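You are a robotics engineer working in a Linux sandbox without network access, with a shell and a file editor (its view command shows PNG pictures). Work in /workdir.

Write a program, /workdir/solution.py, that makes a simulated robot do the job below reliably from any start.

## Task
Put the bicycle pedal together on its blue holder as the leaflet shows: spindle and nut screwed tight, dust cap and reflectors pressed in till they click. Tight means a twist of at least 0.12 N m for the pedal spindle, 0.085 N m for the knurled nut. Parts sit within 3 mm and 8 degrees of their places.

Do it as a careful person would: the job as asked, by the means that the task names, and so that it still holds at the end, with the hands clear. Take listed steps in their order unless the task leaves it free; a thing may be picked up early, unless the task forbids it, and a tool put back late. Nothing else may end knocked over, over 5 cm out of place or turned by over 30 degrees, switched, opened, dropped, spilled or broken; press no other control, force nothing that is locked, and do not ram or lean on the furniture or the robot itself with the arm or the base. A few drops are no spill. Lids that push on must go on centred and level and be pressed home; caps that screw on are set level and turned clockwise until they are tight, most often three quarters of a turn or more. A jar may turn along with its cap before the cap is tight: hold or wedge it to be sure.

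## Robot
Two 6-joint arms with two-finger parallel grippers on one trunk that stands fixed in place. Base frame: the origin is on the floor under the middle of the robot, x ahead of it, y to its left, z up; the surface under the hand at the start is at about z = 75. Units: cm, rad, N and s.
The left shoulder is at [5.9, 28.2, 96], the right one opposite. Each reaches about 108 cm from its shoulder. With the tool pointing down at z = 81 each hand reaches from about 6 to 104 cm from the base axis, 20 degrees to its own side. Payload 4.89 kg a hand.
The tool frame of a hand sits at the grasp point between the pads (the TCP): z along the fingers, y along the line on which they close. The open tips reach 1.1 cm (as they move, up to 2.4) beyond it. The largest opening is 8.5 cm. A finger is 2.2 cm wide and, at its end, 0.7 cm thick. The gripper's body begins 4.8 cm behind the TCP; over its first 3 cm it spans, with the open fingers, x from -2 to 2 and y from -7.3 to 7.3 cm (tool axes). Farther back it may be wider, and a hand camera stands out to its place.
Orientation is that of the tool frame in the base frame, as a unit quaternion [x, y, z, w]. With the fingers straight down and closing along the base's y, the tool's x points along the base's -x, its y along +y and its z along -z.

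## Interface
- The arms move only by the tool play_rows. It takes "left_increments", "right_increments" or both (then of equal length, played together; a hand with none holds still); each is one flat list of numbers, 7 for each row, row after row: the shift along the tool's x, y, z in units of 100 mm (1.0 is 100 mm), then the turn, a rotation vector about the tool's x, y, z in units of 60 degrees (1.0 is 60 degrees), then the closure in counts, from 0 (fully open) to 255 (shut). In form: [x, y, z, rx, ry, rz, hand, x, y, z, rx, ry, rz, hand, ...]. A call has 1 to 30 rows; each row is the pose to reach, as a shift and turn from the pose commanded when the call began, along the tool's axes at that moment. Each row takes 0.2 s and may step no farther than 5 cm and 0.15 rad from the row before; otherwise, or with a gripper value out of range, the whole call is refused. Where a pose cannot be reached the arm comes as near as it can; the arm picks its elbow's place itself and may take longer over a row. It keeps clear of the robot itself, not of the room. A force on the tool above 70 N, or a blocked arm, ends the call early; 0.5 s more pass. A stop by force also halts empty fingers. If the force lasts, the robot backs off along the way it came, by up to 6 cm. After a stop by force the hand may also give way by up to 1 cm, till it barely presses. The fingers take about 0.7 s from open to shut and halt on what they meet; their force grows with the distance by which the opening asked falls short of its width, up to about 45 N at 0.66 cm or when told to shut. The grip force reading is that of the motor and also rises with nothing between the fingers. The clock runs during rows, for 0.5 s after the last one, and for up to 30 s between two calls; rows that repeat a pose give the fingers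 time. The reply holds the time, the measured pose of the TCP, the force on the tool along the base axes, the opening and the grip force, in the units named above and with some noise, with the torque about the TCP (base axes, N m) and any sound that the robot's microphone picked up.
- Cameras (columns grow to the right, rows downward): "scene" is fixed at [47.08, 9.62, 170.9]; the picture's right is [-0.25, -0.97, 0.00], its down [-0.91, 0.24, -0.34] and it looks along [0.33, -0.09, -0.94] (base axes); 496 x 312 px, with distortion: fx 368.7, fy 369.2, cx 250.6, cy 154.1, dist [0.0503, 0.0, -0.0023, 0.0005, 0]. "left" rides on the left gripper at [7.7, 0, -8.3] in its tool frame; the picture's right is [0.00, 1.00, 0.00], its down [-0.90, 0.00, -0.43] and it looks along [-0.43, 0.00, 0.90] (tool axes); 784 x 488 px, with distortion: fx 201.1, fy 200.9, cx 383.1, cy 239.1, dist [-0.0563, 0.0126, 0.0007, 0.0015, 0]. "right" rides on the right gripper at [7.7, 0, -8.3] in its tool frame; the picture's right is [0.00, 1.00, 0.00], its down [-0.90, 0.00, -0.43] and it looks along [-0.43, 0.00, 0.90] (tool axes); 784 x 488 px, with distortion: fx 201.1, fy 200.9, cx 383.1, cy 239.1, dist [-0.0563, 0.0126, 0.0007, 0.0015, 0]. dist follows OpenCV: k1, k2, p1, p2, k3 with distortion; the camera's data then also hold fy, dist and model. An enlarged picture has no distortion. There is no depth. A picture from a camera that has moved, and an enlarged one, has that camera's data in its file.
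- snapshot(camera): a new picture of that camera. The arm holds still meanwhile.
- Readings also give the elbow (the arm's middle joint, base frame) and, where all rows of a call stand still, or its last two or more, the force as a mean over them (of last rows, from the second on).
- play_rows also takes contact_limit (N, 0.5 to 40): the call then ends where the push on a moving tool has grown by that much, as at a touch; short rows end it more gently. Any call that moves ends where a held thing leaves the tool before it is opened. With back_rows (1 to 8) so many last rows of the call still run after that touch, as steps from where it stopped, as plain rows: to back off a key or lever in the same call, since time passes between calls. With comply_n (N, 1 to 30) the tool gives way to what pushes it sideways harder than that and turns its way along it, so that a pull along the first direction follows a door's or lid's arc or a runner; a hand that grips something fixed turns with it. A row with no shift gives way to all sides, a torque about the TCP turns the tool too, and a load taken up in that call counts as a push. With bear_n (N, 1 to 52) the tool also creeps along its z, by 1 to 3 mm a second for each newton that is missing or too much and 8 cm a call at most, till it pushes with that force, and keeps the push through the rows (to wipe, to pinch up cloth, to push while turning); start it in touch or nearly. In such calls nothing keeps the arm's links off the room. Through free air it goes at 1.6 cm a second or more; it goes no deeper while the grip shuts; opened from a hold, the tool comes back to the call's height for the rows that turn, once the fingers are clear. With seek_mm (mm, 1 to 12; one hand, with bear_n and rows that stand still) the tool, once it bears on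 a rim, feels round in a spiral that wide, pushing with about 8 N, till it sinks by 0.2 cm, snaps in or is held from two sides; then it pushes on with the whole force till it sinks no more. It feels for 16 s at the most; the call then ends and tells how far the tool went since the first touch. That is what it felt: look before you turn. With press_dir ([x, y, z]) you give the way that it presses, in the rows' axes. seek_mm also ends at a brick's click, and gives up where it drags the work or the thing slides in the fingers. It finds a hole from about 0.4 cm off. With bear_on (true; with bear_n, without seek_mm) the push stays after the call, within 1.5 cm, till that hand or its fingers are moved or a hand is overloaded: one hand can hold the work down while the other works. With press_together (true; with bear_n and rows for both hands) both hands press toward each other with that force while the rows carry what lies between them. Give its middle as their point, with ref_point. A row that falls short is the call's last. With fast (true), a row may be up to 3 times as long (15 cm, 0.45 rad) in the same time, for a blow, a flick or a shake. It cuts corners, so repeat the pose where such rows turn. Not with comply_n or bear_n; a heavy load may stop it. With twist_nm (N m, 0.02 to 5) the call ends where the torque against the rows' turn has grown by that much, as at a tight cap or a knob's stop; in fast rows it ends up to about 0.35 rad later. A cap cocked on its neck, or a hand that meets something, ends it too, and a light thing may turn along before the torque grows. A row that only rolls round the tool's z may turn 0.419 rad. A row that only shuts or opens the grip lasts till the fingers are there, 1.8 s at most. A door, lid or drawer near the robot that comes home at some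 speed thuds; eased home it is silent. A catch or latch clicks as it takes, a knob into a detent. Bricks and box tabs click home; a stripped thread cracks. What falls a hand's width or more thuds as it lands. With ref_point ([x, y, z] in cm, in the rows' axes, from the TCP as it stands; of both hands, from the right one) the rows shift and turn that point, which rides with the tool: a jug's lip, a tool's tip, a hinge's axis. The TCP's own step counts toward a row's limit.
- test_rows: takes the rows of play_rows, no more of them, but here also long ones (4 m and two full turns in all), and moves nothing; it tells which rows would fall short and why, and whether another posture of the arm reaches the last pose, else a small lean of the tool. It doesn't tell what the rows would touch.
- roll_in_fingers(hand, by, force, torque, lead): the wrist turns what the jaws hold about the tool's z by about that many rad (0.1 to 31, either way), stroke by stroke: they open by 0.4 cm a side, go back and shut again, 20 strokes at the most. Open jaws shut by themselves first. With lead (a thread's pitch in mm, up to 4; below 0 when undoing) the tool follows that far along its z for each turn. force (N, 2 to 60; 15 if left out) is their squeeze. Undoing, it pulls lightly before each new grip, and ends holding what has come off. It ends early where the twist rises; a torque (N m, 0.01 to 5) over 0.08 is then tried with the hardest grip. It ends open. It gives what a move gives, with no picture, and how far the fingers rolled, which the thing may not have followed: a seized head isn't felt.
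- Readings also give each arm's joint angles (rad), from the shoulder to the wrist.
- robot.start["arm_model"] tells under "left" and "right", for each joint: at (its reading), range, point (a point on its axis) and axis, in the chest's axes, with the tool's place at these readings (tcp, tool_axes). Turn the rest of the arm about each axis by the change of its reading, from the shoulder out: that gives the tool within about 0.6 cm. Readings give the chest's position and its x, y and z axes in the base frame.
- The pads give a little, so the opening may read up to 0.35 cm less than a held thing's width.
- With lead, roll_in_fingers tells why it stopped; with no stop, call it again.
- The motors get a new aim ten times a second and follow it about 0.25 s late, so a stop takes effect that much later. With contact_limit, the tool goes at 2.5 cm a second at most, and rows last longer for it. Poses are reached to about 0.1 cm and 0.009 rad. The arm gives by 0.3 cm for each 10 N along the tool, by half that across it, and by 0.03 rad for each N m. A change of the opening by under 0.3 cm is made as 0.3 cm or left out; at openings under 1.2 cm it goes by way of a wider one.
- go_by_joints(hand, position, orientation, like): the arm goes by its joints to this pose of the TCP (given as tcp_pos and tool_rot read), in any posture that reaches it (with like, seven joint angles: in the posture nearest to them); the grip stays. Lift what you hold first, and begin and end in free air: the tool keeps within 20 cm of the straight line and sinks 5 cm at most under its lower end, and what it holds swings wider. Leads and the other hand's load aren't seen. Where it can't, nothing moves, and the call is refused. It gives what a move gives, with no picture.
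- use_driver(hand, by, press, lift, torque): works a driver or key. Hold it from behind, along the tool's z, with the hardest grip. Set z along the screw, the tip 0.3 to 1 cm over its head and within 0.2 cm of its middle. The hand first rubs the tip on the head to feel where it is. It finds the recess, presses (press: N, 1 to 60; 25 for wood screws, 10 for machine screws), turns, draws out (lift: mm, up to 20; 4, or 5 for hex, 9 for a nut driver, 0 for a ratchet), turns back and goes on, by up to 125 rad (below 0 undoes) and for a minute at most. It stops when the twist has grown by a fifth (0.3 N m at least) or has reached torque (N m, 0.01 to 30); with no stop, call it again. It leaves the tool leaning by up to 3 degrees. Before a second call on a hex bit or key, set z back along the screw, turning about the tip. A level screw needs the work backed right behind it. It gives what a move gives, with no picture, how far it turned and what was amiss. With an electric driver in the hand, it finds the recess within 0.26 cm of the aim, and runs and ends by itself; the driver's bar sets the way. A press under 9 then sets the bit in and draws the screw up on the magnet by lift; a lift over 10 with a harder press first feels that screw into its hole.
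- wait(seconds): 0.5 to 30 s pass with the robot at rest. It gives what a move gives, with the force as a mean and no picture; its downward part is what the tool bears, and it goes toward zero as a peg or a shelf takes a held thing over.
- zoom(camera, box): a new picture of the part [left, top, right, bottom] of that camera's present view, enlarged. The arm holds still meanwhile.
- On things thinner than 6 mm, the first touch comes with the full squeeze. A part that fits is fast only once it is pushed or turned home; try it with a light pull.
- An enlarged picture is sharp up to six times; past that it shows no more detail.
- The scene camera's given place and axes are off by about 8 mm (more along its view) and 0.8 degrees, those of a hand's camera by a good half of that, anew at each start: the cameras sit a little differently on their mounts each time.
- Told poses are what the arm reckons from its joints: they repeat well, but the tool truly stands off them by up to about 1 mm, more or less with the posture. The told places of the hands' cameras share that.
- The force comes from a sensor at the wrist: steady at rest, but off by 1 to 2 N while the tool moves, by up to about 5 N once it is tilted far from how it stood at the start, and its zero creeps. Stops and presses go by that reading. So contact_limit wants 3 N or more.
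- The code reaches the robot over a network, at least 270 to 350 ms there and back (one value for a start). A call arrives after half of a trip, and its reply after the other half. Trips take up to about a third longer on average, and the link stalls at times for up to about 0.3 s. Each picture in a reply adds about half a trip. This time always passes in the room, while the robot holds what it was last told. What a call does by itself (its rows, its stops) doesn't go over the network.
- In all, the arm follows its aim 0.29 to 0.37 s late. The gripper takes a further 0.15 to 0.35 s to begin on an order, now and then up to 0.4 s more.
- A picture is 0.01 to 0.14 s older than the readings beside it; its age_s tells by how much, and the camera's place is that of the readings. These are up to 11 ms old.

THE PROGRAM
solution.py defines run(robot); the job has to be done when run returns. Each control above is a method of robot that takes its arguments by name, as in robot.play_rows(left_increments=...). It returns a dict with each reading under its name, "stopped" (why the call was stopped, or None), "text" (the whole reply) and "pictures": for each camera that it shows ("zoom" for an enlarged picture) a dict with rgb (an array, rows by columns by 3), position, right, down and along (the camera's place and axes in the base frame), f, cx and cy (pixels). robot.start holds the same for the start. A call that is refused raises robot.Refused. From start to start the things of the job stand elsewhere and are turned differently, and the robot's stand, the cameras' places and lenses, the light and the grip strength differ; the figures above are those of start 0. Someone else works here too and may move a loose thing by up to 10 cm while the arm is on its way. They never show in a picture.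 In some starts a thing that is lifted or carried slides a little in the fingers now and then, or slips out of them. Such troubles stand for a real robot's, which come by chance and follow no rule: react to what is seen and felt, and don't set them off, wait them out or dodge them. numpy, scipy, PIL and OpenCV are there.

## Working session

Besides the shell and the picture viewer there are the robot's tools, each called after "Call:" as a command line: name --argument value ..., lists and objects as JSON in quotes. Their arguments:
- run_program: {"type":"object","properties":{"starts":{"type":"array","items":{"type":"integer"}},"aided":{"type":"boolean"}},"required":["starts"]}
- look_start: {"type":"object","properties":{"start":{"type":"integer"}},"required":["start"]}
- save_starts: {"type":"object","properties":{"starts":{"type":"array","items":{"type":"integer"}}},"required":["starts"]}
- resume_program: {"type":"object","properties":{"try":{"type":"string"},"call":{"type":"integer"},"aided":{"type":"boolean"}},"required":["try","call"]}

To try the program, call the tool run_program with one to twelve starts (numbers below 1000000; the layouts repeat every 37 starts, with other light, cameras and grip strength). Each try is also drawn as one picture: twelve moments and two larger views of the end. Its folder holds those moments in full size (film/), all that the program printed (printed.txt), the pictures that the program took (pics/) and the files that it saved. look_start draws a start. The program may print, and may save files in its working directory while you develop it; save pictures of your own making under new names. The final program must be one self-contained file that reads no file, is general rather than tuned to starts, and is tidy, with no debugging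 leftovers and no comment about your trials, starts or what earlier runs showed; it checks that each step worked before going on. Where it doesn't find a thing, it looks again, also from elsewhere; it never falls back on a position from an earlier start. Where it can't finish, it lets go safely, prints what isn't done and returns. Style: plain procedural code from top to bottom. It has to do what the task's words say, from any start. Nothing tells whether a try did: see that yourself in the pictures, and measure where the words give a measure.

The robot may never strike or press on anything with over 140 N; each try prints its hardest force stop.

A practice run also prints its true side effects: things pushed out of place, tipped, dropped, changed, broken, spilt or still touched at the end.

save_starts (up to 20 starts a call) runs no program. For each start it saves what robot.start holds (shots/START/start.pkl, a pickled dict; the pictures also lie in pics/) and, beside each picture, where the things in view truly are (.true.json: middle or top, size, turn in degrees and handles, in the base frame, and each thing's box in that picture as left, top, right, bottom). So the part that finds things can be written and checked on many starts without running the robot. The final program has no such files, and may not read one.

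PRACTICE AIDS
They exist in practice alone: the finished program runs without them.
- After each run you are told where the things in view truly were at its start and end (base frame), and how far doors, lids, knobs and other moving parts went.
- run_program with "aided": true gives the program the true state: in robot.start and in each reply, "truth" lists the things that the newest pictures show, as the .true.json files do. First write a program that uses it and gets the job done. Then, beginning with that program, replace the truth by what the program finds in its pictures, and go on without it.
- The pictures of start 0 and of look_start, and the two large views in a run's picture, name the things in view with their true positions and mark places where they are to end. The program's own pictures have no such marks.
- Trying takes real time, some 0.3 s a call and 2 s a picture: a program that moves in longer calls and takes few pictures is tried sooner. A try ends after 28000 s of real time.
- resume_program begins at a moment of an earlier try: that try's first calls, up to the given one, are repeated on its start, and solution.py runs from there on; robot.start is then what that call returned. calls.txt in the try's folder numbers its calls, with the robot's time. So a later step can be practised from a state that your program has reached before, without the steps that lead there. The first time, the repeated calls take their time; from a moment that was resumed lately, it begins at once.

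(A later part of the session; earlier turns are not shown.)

```bash
cd /workdir; cat pl1.py; ls runs | tail -30; grep -n -i "body" runs/040_start113/log.txt | head -30
```

```text
from ex2 import *
R3=[r for k in (0,1) for r in pickle.load(open(f'ex3_{k}.pkl','rb')) if r]
k=int(sys.argv[1])
for c,score,p,Q in sorted(R3,key=lambda r:r[0]['name'])[k::2]:
    name=c['name']; v=prep(c,c['near'][0])
    if Q[2,2]<0 and name not in ONE_WAY_UP: p,Q=end_for_end(name,p,Q)
    S['loose'][name]=settled(v['hand'],name,p-0.1*UP,Q) or (p-0.1*UP,Q)
    order=['spindle','seal','large bearing','sleeve','body','small bearing','nut','cap','reflector 1','reflector 2']
    S['fitted']={}
    for n in order[:order.index(name)]:
        if kind(n)!='reflector': S['fitted'][n]=(UP*SEAT[n],spin(90)); S['loose'].pop(n,None)
    S['slots']=[-1,1] if name!='reflector 2' else [1]
    t0=time.time(); pl=plan_carry(name)
    p,Q=S['loose'][name]
    print(c['run'][9:],f"{name.replace(' ','_'):14s}",(p-S['holder'][0]).round(1),f"tilt {np.degrees(np.arccos(np.clip(Q[2,2],-1,1))):.0f} hd {heading(Q[:,2]):.0f}",f'{time.time()-t0:.1f}s',pl and (pl[0],'direct' if pl[1] else 'STAGE',round(pl[4]),pl[5],pl[6],round(float(pl[7]),1)),flush=True)
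034_start54
034_start55
034_start56
034_start75
035_start76
035_start77
035_start78
035_start79
036_start80
036_start81
036_start82
036_start83
036_start84
036_start85
037_start81
038_start81
039_start0
039_start4
040_start111
040_start112
040_start113
040_start114
040_start115
040_start116
040_start117
040_start118
040_start119
040_start120
040_start121
040_start122
14:#40 t=74 hunt body 25 0.58 [ 15.85 -16.04  -0.01] up 1.0 err (([-0.05,  0.19,  0.15]), 0, 1) | other 0.22 [ 12.28 -15.11  -0.01] 
96:#230 t=481 ===== body
97:#230 t=481 plan body ('right', np.True_, 5.1, (-40.0), 50, ([0. , 0. , 1.4]), (4.0000000022)) [ 99.85 -12.01  76.3 ]
98:#233 t=486 sight body r 0.38 err (([-0.12,  0.09,  0.15]), 0, (0.9)) 
99:#236 t=490 sight body r 0.25 err (([-0.22,  0.03,  0.05]), 2, (1.3)) 
101:#241 t=500 LOST body
102:#242 t=500 fitted body 0.16 [-0.13 -0.02  6.76] 90.5 body:[102.9, -11.9, 78.1] z74.8 y93 t54
104:#245 t=505 fitted body 0.03 [-0.1  -0.02  6.2 ] 96.7 body:[102.9, -11.9, 78.1] z74.8 y93 t54
105:#245 t=505 fitted body 0.05 [-0.08 -0.05  6.2 ] -101.1 body:[102.9, -11.9, 78.1] z74.8 y93 t54
106:#246 t=505 fitted body 0.06 [0.03 0.02 5.04] 90.1 body:[102.9, -11.9, 78.1] z74.8 y93 t54
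107:#276 t=562 examine body 0.04 [ -5.2  -41.13  -0.88] tilt 55 leans err (([-23.98, -27.69,  -0.94]), 54)
108:#284 t=610 examine body 0.07 [-12.36 -36.02   1.03] tilt 91  err (([-31.11, -23.13,  -0.82]), 54)
109:#295 t=663 examine body 0.07 [-0.16 41.74  5.6 ] tilt 169 leans err (([-18.38,  57.67,   0.8 ]), 54)
110:#307 t=714 examine body 0.11 [-11.54  -0.72   6.54] tilt 167 leans err (([-30.43,  15.91,   1.77]), 54)
111:#318 t=766 examine body 0.04 [-17.29 -34.93  -1.89] tilt 12 leans err (([-36.72, -18.91,  -0.71]), 54)
112:#327 t=814 examine body 0.12 [-12.31  42.26   0.48] tilt 68 leans err (([-31.11,  55.38,  -0.18]), 54)
113:#337 t=838 examine body 0.07 [-18.89  -3.66   6.27] tilt 169 leans err (([-37.24,  11.9 ,   1.47]), 54)
114:#350 t=898 examine body 0.08 [-12.87 -41.39   6.  ] tilt 166 leans err (([-31.13, -25.93,   1.24]), 54)
115:#361 t=955 examine body 0.08 [-2.74 43.39  5.27] tilt 163 leans err (([-22.25,  58.76,   0.56]), 54)
116:#367 t=998 examine body 0.08 [10.7  42.36  1.71] tilt 70 leans err (([-7.89, 55.45,  0.97]), 54)
117:#373 t=1042 examine body 0.10 [11.08 42.28  0.45] tilt 68 leans err (([-7.66, 55.4 , -0.21]), 54)
118:#388 t=1106 examine body 0.10 [-12.28 -36.83   2.69] tilt 114 leans err (([-31.06, -23.68,  -0.34]), 54)
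119:#394 t=1150 examine body 0.03 [ 11.94 -42.     0.43] tilt 84 leans err (([ -6.94, -23.03,  -1.07]), 54)
120:#405 t=1205 examine body 0.13 [-2.08 42.25  0.38] tilt 1  err (([-20.84,  58.24,   1.63]), 54)
121:#411 t=1249 examine body 0.07 [11.79 41.74  0.19] tilt 86 leans err (([-7.04, 54.64, -1.4 ]), 54)
122:#417 t=1293 examine body 0.09 [15.16 37.25  2.56] tilt 29 leans err (([-5.12, 53.18,  3.42]), 54)
123:#425 t=1340 examine body 0.11 [-18.82  64.66   4.41] tilt 122 leans err (([-37.66,  83.18,   0.98]), 54)
124:#431 t=1383 examine body 0.12 [-5.45 66.43 -0.65] tilt 32 leans err (([-25.83,  82.14,   0.14]), 54)
125:#437 t=1427 examine body 0.10 [-12.68  66.71   4.86] tilt 165 leans err (([-31.6 ,  81.85,   0.12]), 54)
126:#443 t=1472 examine body 0.15 [-1.83 42.02  0.49] tilt 15 leans err (([-19.96,  58.42,   1.63]), 54)
```

```bash
cd /workdir; grep -h "plan body" runs/*/log.txt | awk '{$1=""; print}' | sort | uniq -c | sort -k1nr | head -80; cat src/x_truth.py
```

```text
      1  t=330 plan body ('right', (66.0), 10, ([0. , 0. , 5.1]), ([0. , 0. , 1.4]), 4.0) [ 92.3 -15.6 76.2]
      1  t=349 plan body ('left', (10.0), 20, ([0. , 0. , 5.1]), ([0. , 0. , 1.4]), 4.0) [94.4 6.5 76.2]
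      1  t=370 plan body ('right', (27.921872960758463), 0, ([0. , 0. , 5.1]), ([0. , 0. , 1.4]), 4.0) [ 89.39 -22.74 76.24]
      1  t=375 plan body ('left', (-2.9125315372426996), 15, ([0. , 0. , 5.1]), ([0. , 0. , 1.4]), 4.0) [94.89 11.19 76.27]
      1  t=378 plan body ('right', (-55.71205154202352), 3, ([0. , 0. , 5.1]), ([0. , 0. , 1.4]), 4.0) [ 86.53 -18.02 76.2 ]
      1  t=382 plan body ('right', (56.365095763747945), 25, ([0. , 0. , 5.1]), ([0. , 0. , 1.4]), 4.0) [ 92.78 -12.44 76.21]
      1  t=384 plan body ('left', (9.815757947476783), 10, ([0. , 0. , 5.1]), ([0. , 0. , 1.4]), 4.0) [84.77 -4.78 76.22]
      1  t=384 plan body ('right', np.True_, 5.1, (-50.0), 15, ([0. , 0. , 1.4]), (4.0000000022)) [ 92.55 -14.01 76.3 ]
      1  t=385 plan body ('right', (79.01316007533444), 50, ([0. , 0. , 5.1]), ([0. , 0. , 1.4]), 4.0) [ 99.77 -12.09 76.2 ]
      1  t=389 plan body ('right', (29.227146771511457), 3, ([0. , 0. , 5.1]), ([0. , 0. , 1.4]), 4.0) [ 89.28 -22.71 76.32]
      1  t=390 plan body ('right', np.True_, 5.1, (40.0), 20, ([0. , 0. , 1.4]), (4.0000000022)) [ 95.98 -11.07 76.18]
      1  t=391 plan body ('right', (3.4313569265388537), 15, ([0. , 0. , 5.1]), ([0. , 0. , 1.4]), 4.0) [93.99 -6.23 76.12]
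      1  t=392 plan body ('right', (66.73600225893915), 10, ([0. , 0. , 5.1]), ([0. , 0. , 1.4]), 4.0) [ 92.09 -15.54 76.25]
      1  t=394 plan body ('right', np.True_, 5.1, (28.242), 0, ([0. , 0. , 1.4]), (4.0000000022)) [ 89.29 -22.78 76.21]
      1  t=396 plan body ('left', (7.088439611039689), 20, ([0. , 0. , 5.1]), ([0. , 0. , 1.4]), 4.0) [94.45 6.59 76.25]
      1  t=397 plan body ('left', np.True_, 5.1, (11.4), 20, ([0. , 0. , 1.4]), (4.0000000022)) [94.18 6.57 76.26]
      1  t=401 plan body ('left', np.True_, 5.1, (0.0), 15, ([0. , 0. , 1.4]), (4.000000002199999)) [95.03 11.17 76.21]
      1  t=403 plan body ('left', (-18.44849960095155), 25, ([0. , 0. , 5.1]), ([0. , 0. , 1.4]), 4.0) [92.81 -2.93 76.26]
      1  t=403 plan body ('left', np.True_, 5.1, (0.0), 15, ([0. , 0. , 1.4]), (4.0000000022)) [94.9 11.28 76.28]
      1  t=403 plan body ('right', (37.147864553021634), 45, ([0. , 0. , 5.1]), ([0. , 0. , 1.4]), 4.0) [99.22 8.43 76.31]
      1  t=403 plan body ('right', np.True_, 5.1, (70.0), 10, ([0. , 0. , 1.4]), (4.000000002199999)) [ 92.28 -15.62 76.29]
      1  t=407 plan body ('right', (64.00313218027458), 20, ([0. , 0. , 5.1]), ([0. , 0. , 1.4]), 4.0) [91.9 -0.37 76.2 ]
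      1  t=407 plan body ('right', np.True_, 5.1, (70.0), 25, ([0. , 0. , 1.4]), (4.0000000022)) [91.86 -0.44 76.21]
      1  t=408 plan body None [ 99.79 -12.06 76.2 ]
      1  t=409 plan body ('right', (56.0), 25, ([0. , 0. , 5.1]), ([0. , 0. , 1.4]), 4.0) [ 92.6 -12.3 76.2]
      1  t=411 plan body ('left', (-62.78811377190112), 10, ([0. , 0. , 5.1]), ([0. , 0. , 1.4]), 4.0) [85.25 -3.77 76.19]
      1  t=412 plan body ('right', (-21.887837602703684), 30, ([0. , 0. , 5.1]), ([0. , 0. , 1.4]), 4.0) [ 98.52 -11.14 76.28]
      1  t=413 plan body ('left', (-30.028294625657622), 25, ([0. , 0. , 5.1]), ([0. , 0. , 1.4]), 4.0) [96.06 -0.63 76.24]
      1  t=414 plan body ('left', (-39.46159147218225), 30, ([0. , 0. , 5.1]), ([0. , 0. , 1.4]), 4.0) [96.02 -0.71 76.25]
      1  t=414 plan body ('right', (66.23635897787429), 10, ([0. , 0. , 5.1]), ([0. , 0. , 1.4]), 4.0) [ 92.26 -15.51 76.3 ]
      1  t=415 plan body ('right', (29.785460744813975), 15, ([0. , 0. , 5.1]), ([0. , 0. , 1.4]), 4.0) [ 95.21 -15.42 76.19]
      1  t=415 plan body ('right', (37.15426810711895), 45, ([0. , 0. , 5.1]), ([0. , 0. , 1.4]), 4.0) [99.29 8.53 76.19]
      1  t=417 plan body ('right', (56.28582351723492), 25, ([0. , 0. , 5.1]), ([0. , 0. , 1.4]), 4.0) [ 92.57 -12.29 76.2 ]
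      1  t=418 plan body ('right', (66.0), 10, ([0. , 0. , 5.1]), ([0. , 0. , 1.4]), 4.0) [ 92.3 -15.6 76.2]
      1  t=422 plan body ('left', (9.73545725450171), 20, ([0. , 0. , 5.1]), ([0. , 0. , 1.4]), 4.0) [94.24 6.53 76.28]
      1  t=425 plan body ('left', (-56.229613042340645), 20, ([0. , 0. , 5.1]), ([0. , 0. , 1.4]), 4.0) [91.74 -0.28 76.19]
      1  t=426 plan body ('right', (-52.689750437782834), 20, ([0. , 0. , 5.1]), ([0. , 0. , 1.4]), 4.0) [ 92.68 -13.88 76.44]
      1  t=434 plan body ('right', np.True_, 5.1, (-50.0), 20, ([0. , 0. , 1.4]), (4.0000000022)) [ 92.81 -14.21 76.29]
      1  t=442 plan body ('right', (-15.0), 25, ([0. , 0. , 5.1]), ([0. , 0. , 1.4]), 4.0) [96.1 -8.9 76.2]
      1  t=443 plan body ('right', np.True_, 5.1, (70.0), 25, ([0. , 0. , 1.4]), (4.0000000022)) [91.98 -0.43 76.36]
      1  t=448 plan body ('right', (28.779094955388416), 15, ([0. , 0. , 5.1]), ([0. , 0. , 1.4]), 4.0) [ 95.35 -15.48 76.23]
      1  t=450 plan body ('left', np.True_, 5.1, (-18.969), 25, ([0. , 0. , 1.4]), (4.0000000022)) [92.81 -3. 76.2 ]
      1  t=454 plan body ('left', (10.0), 20, ([0. , 0. , 5.1]), ([0. , 0. , 1.4]), 4.0) [94.4 6.5 76.2]
      1  t=455 plan body ('left', np.True_, 5.1, (-40.0), 30, ([0. , 0. , 1.4]), (4.0000000022)) [96.01 -0.7 76.25]
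      1  t=470 plan body ('right', np.True_, 5.1, (70.0), 10, ([0. , 0. , 1.4]), (4.0000000022)) [ 92.1 -15.49 76.21]
      1  t=481 plan body ('right', np.True_, 5.1, (-40.0), 50, ([0. , 0. , 1.4]), (4.0000000022)) [ 99.85 -12.01 76.3 ]
      1  t=482 plan body ('right', np.True_, 5.1, (30.584), 3, ([0. , 0. , 1.4]), (4.0000000022)) [ 89.51 -22.83 76.26]
      1  t=486 plan body ('right', False, 3.05, (36.716), 15, ([0.42, 0. , 1.98]), (4.000018703863168)) [ 94.02 -13.33 77.66]
      1  t=498 plan body ('right', np.True_, 5.1, (80.0), 55, ([0.7 , 0. , 1.98]), (3.4000000021999996)) [ 99.84 -12.17 76.27]
      1  t=518 plan body ('right', False, 3.05, (-23.506), 45, ([0.7 , 0. , 1.98]), (4.000001998542908)) [ 92.57 -14.82 78.52]
      1  t=522 plan body ('right', np.True_, 5.1, (40.0), 20, ([0. , 0. , 1.4]), (4.0000000022)) [ 96.07 -11.08 76.24]
      1  t=536 plan body ('right', np.True_, 5.1, (60.0), 25, ([0. , 0. , 1.4]), (4.0000000022)) [ 92.38 -12.3 76.18]
      1  t=538 plan body ('left', np.True_, 5.1, (-40.0), 30, ([0. , 0. , 1.4]), (4.0000000022)) [96.17 -0.67 76.22]
      1  t=559 plan body ('right', np.True_, 5.1, (40.0), 45, ([0. , 0. , 1.4]), (4.0000000022)) [99.21 8.39 76.21]
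      1  t=563 plan body ('left', np.True_, 3.05, (90.294), -45, ([-0.7 , 0. , 1.98]), (4.000010094310389)) [73.19 12.83 77.68]
      1  t=572 plan body ('right', np.True_, 5.1, (50.0), 20, ([0. , 0. , 1.4]), (4.0000000022)) [ 96.19 -10.79 76.2 ]
      1  t=590 plan body ('right', np.True_, 5.1, (4.097), 15, ([0. , 0. , 1.4]), (4.0000000022)) [93.81 -6.08 76.12]
      1  t=595 plan body ('left', np.True_, 3.05, (90.812), -45, ([-0.7 , 0. , 1.98]), (4.000012882867157)) [73.59 7.97 77.64]
      1  t=629 plan body ('right', np.True_, 5.1, (60.0), 25, ([0. , 0. , 1.4]), (4.0000000022)) [ 92.6 -12.23 76.12]
      1  t=638 plan body ('right', np.True_, 3.05, (-83.807), -45, ([-0.7 , 0. , 1.98]), (4.0000191366626465)) [89.58 -3.62 77.51]
      1  t=666 plan body ('right', np.True_, 5.1, (40.0), 45, ([0. , 0. , 1.4]), (4.0000000022)) [99.1 8.66 76.21]
      1  t=683 plan body ('right', (35.66171411236979), 20, ([0. , 0. , 5.1]), ([0. , 0. , 1.4]), 4.0) [ 96.25 -10.93 76.32]
      1  t=691 plan body ('left', np.True_, 5.1, (-18.853), 25, ([0. , 0. , 1.4]), (4.0000000022)) [92.91 -2.93 76.2 ]
      1  t=692 plan body ('left', np.True_, 3.05, (-17.835), 40, ([0.7 , 0. , 1.98]), (4.000009125266366)) [91.32 -9.44 77.68]
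      1  t=831 plan body ('left', np.True_, 5.1, (-40.0), 30, ([0. , 0. , 1.4]), (4.0000000022)) [96.08 -0.82 76.2 ]
      1  t=836 plan body ('left', np.True_, 5.1, (10.0), 20, ([0. , 0. , 1.4]), (4.0000000022)) [94.27 6.67 76.25]
      1  t=887 plan body ('left', False, 3.05, (-73.717), 35, ([0.7 , 0. , 1.98]), (4.000004658796412)) [95.04 4.5 77.64]
      1  t=959 plan body ('left', np.True_, 3.05, (-87.64), -45, ([-0.7 , 0. , 1.98]), (4.000007150139061)) [72.98 8.72 77.64]


# ---- dev shim
import pickle, traceback, inspect
np.set_printoptions(precision=2, suppress=True, linewidth=220)
NAMES={'seal ring':'seal','spacer sleeve':'sleeve','pedal body':'body','pedal spindle':'spindle','knurled nut':'nut','dust cap':'cap','pedal reflector':'reflector','pedal holder':'holder'}
D={'n':0,'T':{},'all':[]}
def begin_log():
    D['log']=open('log.txt','w'); D['calls']=open('moves.txt','w')
    take_truth(S['robot'].start)
def note(*a):
    t=f"#{D['n']} t={S['reply'].get('time_s',0):.0f} "+' '.join(str(x) for x in a).replace('np.float64','').replace('array','').replace('\n','')
    D['log'].write(t+'\n'); D['log'].flush(); D['calls'].write(t+'\n')
def tname(t): return NAMES.get(t['name'],t['name'])
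def take_truth(reply):
    D['truth']=reply.get('truth') or []
    for t in D['truth']:
        D['all']=[u for u in D['all'] if u['name']!=t['name'] or (tname(t)=='reflector' and np.linalg.norm(np.subtract(u['centre'],t['centre']))>1)]+[t]
def log_call(control,arguments,reply):
    D['n']+=1
    if reply.get('pictures'): take_truth(reply)
    if 'left_tcp_pos' in reply and control!='zoom':
        h=next((x for x in SIDE if x+'_increments' in arguments),S['busy'])
        notes=[l[:150] for l in reply['text'].split('\n') if not l.startswith(('left_','right_','chest','time_s','left joints','right joints','stops so far')) and l.strip()]
        opts={k:v for k,v in arguments.items() if k in('contact_limit','bear_n','twist_nm','seek_mm','comply_n')}
        az,tilt=angles(h)
        D['calls'].write(f"#{D['n']} t={reply['time_s']:.1f} {h[0]} n={len(arguments.get(h+'_increments',[]))//7} {opts or ''} p={pose(h)[0]} az={az:.1f} tilt={tilt:.1f} F={reply[h+'_force']} M={reply[h+'_moment']} w={opening(h)} g={reply[h+'_grasp_force']} {notes or ''}\n"); D['calls'].flush()
        odd=[l for l in notes if not any(k in l for k in('torque grew','changed by as much'))]
        if odd: note('   text',odd)
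def true_of(name,near=None,pool='truth'):
    c=[t for t in D[pool] if tname(t)==kind(name)]
    if near is not None: c.sort(key=lambda t:np.linalg.norm(np.array(t['centre'][:2])-near[:2]))
    return c[0] if c else None
def brief(t): return t and f"{tname(t)}:{t['centre']} z{t['foot_top_z'][0]} y{t['yaw']:.0f} t{t['tilt']}"
def true_brief(name): return brief(true_of(name))
def true_error(name,p,Q,pool='truth'):
    t=true_of(name,p,pool)
    if t is None: return None
    return p+Q[:,2]*height(name)/2-t['centre'], t['tilt'], wrap(heading(Q[:,0])-t['yaw'],SYMMETRY.get(kind(name),1e-3))
def note_hunt(name,found):
    sc,p,Q=max(found,key=lambda f:f[0])
    if p is None: return note('hunt',name,'nothing')
    w=max([f for f in found[1:] if np.linalg.norm(f[1][:2]-p[:2])>2.5],key=lambda f:f[0],default=(0,p))
    e=true_error(name,p,Q,'all')
    note('hunt',name,len(found),f'{sc:.2f}',p-S['holder'][0],f'up {Q[2,2]:.1f}','err',e and (e[0],e[1],round(e[2])),f'| other {w[0]:.2f}',w[1]-S['holder'][0],'WRONG' if e and np.linalg.norm(e[0])>1.2 else '')
def note_sight(hand,name,score,p,Q):
    e=true_error(name,p,Q); L=tool_axes(angles(hand)[0],0)
    if e: D['sighterr']=e[0]@pose(hand)[1]
    note('sight',name,hand[0],f'{score:.2f}','err',e and (e[0]@L*[1,1,-1],e[1],round(e[2],1)),'OFF' if e and np.linalg.norm(e[0])>0.45 else '')
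def note_held(s0,d0):
    hand,name,foot,axes=S['held']; tcp,R=pose(hand); e=true_error(name,tcp+R@foot,R@axes)
    d=e and -e[0]@R+D.get('sighterr',np.zeros(3))
    note('held',name,f'{s0:.2f}',d0,'true slide',e and (d,e[1],round(e[2],1)),'SLID' if e and (np.linalg.norm(d)>0.22 or 1.5<e[1]<178) else '')
def note_truth():
    if 'truth' not in S['robot'].start: return
    call('snapshot',camera=S['busy'])
    note('   truth',' | '.join(brief(t) for t in D['truth'] if tname(t) in [kind(n) for n in S['fitted']][-2:]+['holder']))
def keep(hand,pic):
    tag=next(f.function for f in inspect.stack()[2:] if f.function not in('look','close_look'))
    state={k:S.get(k) for k in S if k not in('robot','reply','hulls')}
    pic={k:v for k,v in pic.items() if k!='rgb'}
    name=next((f.frame.f_locals['name'] for f in inspect.stack()[2:5] if 'name' in f.frame.f_locals),'')
    pickle.dump(dict(n=D['n'],tag=tag,name=name,hand=hand,pic=pic,pose=pose(hand),width=opening(hand),truth=D['truth'],state=state),open(f"v{D['n']:04d}_{tag}.pkl",'wb'))
def note_step(name):
    note('=====',name)
    pickle.dump({k:S.get(k) for k in S if k not in('robot','reply','hulls')},open(f"s{D['n']:04d}.pkl",'wb'))
def note_examine(name,score,p,Q):
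    e=true_error(name,p,Q); t=true_of(name,p)
    note('examine',name,f'{score:.2f}',p-S['holder'][0],f'tilt {np.degrees(np.arccos(np.clip(Q[2,2],-1,1))):.0f}','leans' if settled(S['busy'],name,p,Q) is None else '','err',e and (e[0],e[1]))
```

```bash
cd /workdir; sed -n '/#228 /,/#243 /p' runs/040_start113/moves.txt | cut -c1-260; ls runs/040_start113 | head -100 | tr '\n' ' '; ls runs/040_start113/pics | sed -n 1,200p | tr '\n' ' '
```

```text
#228 t=480.9 r n=2  p=[79.85  4.04 92.79] az=0.4 tilt=44.8 F=[0.8, 0.5, -1.7] M=[-0.05, -0.07, 0.0] w=2.16 g=0.0 
#229 t=481 fitted sleeve 0.77 [0.2  0.02 5.93] 89.8 sleeve:[84.1, 4.0, 84.7] z82.2 y-54 t180
#230 t=481    truth large bearing:[84.1, 4.0, 81.8] z81.4 y-115 t0 | sleeve:[84.1, 4.0, 84.7] z82.2 y-54 t180 | holder:[84.1, 4.0, 78.0] z76.2 y-90 t0
#230 t=481 ===== body
#230 t=481 plan body ('right', np.True_, 5.1, (-40.0), 50, ([0. , 0. , 1.4]), (4.0000000022)) [ 99.85 -12.01  76.3 ]
#231 t=484.6 r n=7  p=[ 98.89 -11.36  92.88] az=-40.0 tilt=50.0 F=[0.1, 1.3, 0.1] M=[-0.07, 0.01, -0.03] w=4.0 g=0.0 
#232 t=486.1 r n=3  p=[ 99.09 -11.37  85.76] az=-40.0 tilt=50.2 F=[-0.4, 1.4, 0.5] M=[-0.04, 0.02, 0.0] w=3.96 g=0.1 
#233 t=486 sight body r 0.38 err (([-0.12,  0.09,  0.15]), 0, (0.9)) 
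#234 t=488.5 r n=1  p=[ 99.26 -11.53  84.77] az=-40.5 tilt=49.8 F=[-0.3, 1.3, 0.9] M=[-0.05, 0.05, 0.0] w=3.96 g=0.1 
#235 t=490.5 r n=5 {'contact_limit': 6} p=[ 99.21 -11.53  82.46] az=-40.1 tilt=50.3 F=[1.0, 1.2, 4.0] M=[0.08, 0.06, -0.04] w=4.0 g=1.0 
#236 t=490 sight body r 0.25 err (([-0.22,  0.03,  0.05]), 2, (1.3)) 
#237 t=493.3 r n=1  p=[ 99.15 -11.49  82.39] az=-40.1 tilt=50.1 F=[0.1, 1.1, 3.1] M=[0.0, 0.01, -0.02] w=2.67 g=40.9 
#238 t=495.0 r n=5  p=[ 99.23 -11.5   92.93] az=-40.1 tilt=50.0 F=[-0.3, 1.3, -0.1] M=[-0.09, -0.04, -0.02] w=0.0 g=31.8 ['stopped in row 4 (right hand): the held thing left the tool; the commanded pose is now the measured one']
#238 t=495    text ['stopped in row 4 (right hand): the held thing left the tool; the commanded pose is now the measured one']
#239 t=496.3 r n=2  p=[ 99.23 -11.5   96.47] az=-40.1 tilt=50.1 F=[0.5, 1.8, 0.3] M=[-0.1, 0.07, -0.12] w=0.0 g=32.4 
#240 t=498.5 r n=6  p=[82.92  4.04 96.45] az=-0.2 tilt=50.4 F=[1.3, 0.3, -1.9] M=[-0.03, -0.1, 0.07] w=0.0 g=32.4 
#241 t=499.6 r n=1  p=[82.91  4.03 96.47] az=-0.3 tilt=50.3 F=[1.1, 0.3, -1.6] M=[-0.03, -0.1, 0.06] w=0.0 g=32.3 
#241 t=500 LOST body
#242 t=500 fitted body 0.16 [-0.13 -0.02  6.76] 90.5 body:[102.9, -11.9, 78.1] z74.8 y93 t54
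#243 t=504.1 r n=6  p=[83.06  4.04 97.18] az=0.2 tilt=14.9 F=[0.1, 0.1, -1.1] M=[-0.01, 0.01, 0.06] w=6.03 g=0.0 
calls.txt film film.png log.txt moves.txt pics printed.txt s0000.pkl s0041.pkl s0126.pkl s0145.pkl s0176.pkl s0230.pkl solution.py v0003_overlook.pkl v0005_overlook.pkl v0007_overlook.pkl v0009_gauge.pkl v0011_gauge.pkl v0015_gauge.pkl v0017_gauge.pkl v0019_gauge.pkl v0021_gauge.pkl v0024_overlook.pkl v0026_overlook.pkl v0028_gauge.pkl v0030_gauge.pkl v0034_gauge.pkl v0036_gauge.pkl v0038_gauge.pkl v0040_gauge.pkl v0044_sight.pkl v0047_sight.pkl v0051_sight_held.pkl v0052_sight_tower.pkl v0059_on_tower.pkl v0063_sight_tower.pkl v0111_sight_tower.pkl v0112_sight_hexagon.pkl v0130_sight.pkl v0133_sight.pkl v0137_sight_held.pkl v0138_sight_tower.pkl v0144_on_tower.pkl v0148_sight.pkl v0151_sight.pkl v0155_sight_held.pkl v0156_sight_tower.pkl v0164_on_tower.pkl v0180_sight.pkl v0183_sight.pkl v0190_overlook.pkl v0192_overlook.pkl v0194_overlook.pkl v0196_overlook.pkl v0203_overlook.pkl v0205_overlook.pkl v0207_overlook.pkl v0209_overlook.pkl v0213_sight.pkl v0216_sight.pkl v0222_sight_held.pkl v0223_sight_tower.pkl v0229_on_tower.pkl v0233_sight.pkl v0236_sight.pkl v0242_on_tower.pkl v0245_sight_tower.pkl v0246_on_tower.pkl v0248_overlook.pkl v0250_overlook.pkl v0252_overlook.pkl v0254_overlook.pkl v0256_overlook.pkl v0258_overlook.pkl v0261_overlook.pkl v0263_overlook.pkl v0265_overlook.pkl v0267_overlook.pkl v0270_overlook.pkl v0272_overlook.pkl v0274_overlook.pkl v0276_overlook.pkl v0278_overlook.pkl v0280_overlook.pkl v0282_overlook.pkl v0284_overlook.pkl v0286_overlook.pkl v0289_overlook.pkl v0291_overlook.pkl v0293_overlook.pkl v0295_overlook.pkl v0297_overlook.pkl v0299_overlook.pkl v0301_overlook.pkl v0303_overlook.pkl v0305_overlook.pkl v0307_overlook.pkl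 v0309_overlook.pkl v0312_overlook.pkl 000_left.json 000_left.png 000_right.json 000_right.png 000_scene.json 000_scene.png 004_zoom.json 004_zoom.png 006_zoom.json 006_zoom.png 008_zoom.json 008_zoom.png 011_zoom.json 011_zoom.png 014_zoom.json 014_zoom.png 019_zoom.json 019_zoom.png 021_zoom.json 021_zoom.png 024_zoom.json 024_zoom.png 026_zoom.json 026_zoom.png 030_zoom.json 030_zoom.png 033_zoom.json 033_zoom.png 036_zoom.json 036_zoom.png 038_zoom.json 038_zoom.png 043_zoom.json 043_zoom.png 046_zoom.json 046_zoom.png 048_zoom.json 048_zoom.png 051_zoom.json 051_zoom.png 052_left.json 052_left.png 057_zoom.json 057_zoom.png 060_zoom.json 060_zoom.png 065_zoom.json 065_zoom.png 066_zoom.json 066_zoom.png 075_zoom.json 075_zoom.png 080_zoom.json 080_zoom.png 138_zoom.json 138_zoom.png 139_zoom.json 139_zoom.png 154_left.json 154_left.png 159_zoom.json 159_zoom.png 162_zoom.json 162_zoom.png 166_zoom.json 166_zoom.png 167_zoom.json 167_zoom.png 174_zoom.json 174_zoom.png 175_left.json 175_left.png 178_zoom.json 178_zoom.png 182_zoom.json 182_zoom.png 186_zoom.json 186_zoom.png 187_zoom.json 187_zoom.png 196_zoom.json 196_zoom.png 209_left.json 209_left.png 214_zoom.json 214_zoom.png 217_zoom.json 217_zoom.png 224_zoom.json 224_zoom.png 226_zoom.json 226_zoom.png 229_zoom.json 229_zoom.png 231_zoom.json 231_zoom.png 239_zoom.json 239_zoom.png 241_zoom.json 241_zoom.png 243_zoom.json 243_zoom.png 246_zoom.json 246_zoom.png 251_zoom.json 251_zoom.png 254_zoom.json 254_zoom.png 260_zoom.json 260_zoom.png 261_zoom.json 261_zoom.png 268_zoom.json 268_zoom.png 269_right.json 269_right.png 272_zoom.json 272_zoom.png 275_zoom.json 275_zoom.png 281_zoom.json 281_zoom.png 285_zoom.json 285_zoom.png 286_zoom.json 286_zoom.png 288_zoom.json 288_zoom.png 290_zoom.json 290_zoom.png 292_zoom.json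 292_zoom.png 294_zoom.json 294_zoom.png 296_zoom.json 296_zoom.png 298_zoom.json 298_zoom.png 302_zoom.json 302_zoom.png 304_zoom.json 304_zoom.png 306_zoom.json 306_zoom.png 308_zoom.json 308_zoom.png 311_zoom.json 311_zoom.png 313_zoom.json 313_zoom.png 315_zoom.json 315_zoom.png 318_zoom.json 318_zoom.png 321_zoom.json 321_zoom.png 323_zoom.json 323_zoom.png 325_zoom.json 325_zoom.png 327_zoom.json 327_zoom.png 330_zoom.json 330_zoom.png 333_zoom.json 333_zoom.png 335_zoom.json 335_zoom.png 337_zoom.json 337_zoom.png 339_zoom.json 339_zoom.png 342_zoom.json 342_zoom.png 344_zoom.json 344_zoom.png 346_zoom.json 346_zoom.png 348_zoom.json 348_zoom.png 350_zoom.json 350_zoom.png 352_zoom.json 352_zoom.png 355_zoom.json 355_zoom.png 358_zoom.json 358_zoom.png 360_zoom.json 360_zoom.png 362_zoom.json 362_zoom.png 364_zoom.json 364_zoom.png 368_zoom.json 368_zoom.png 370_zoom.json 370_zoom.png 372_zoom.json 372_zoom.png 
```

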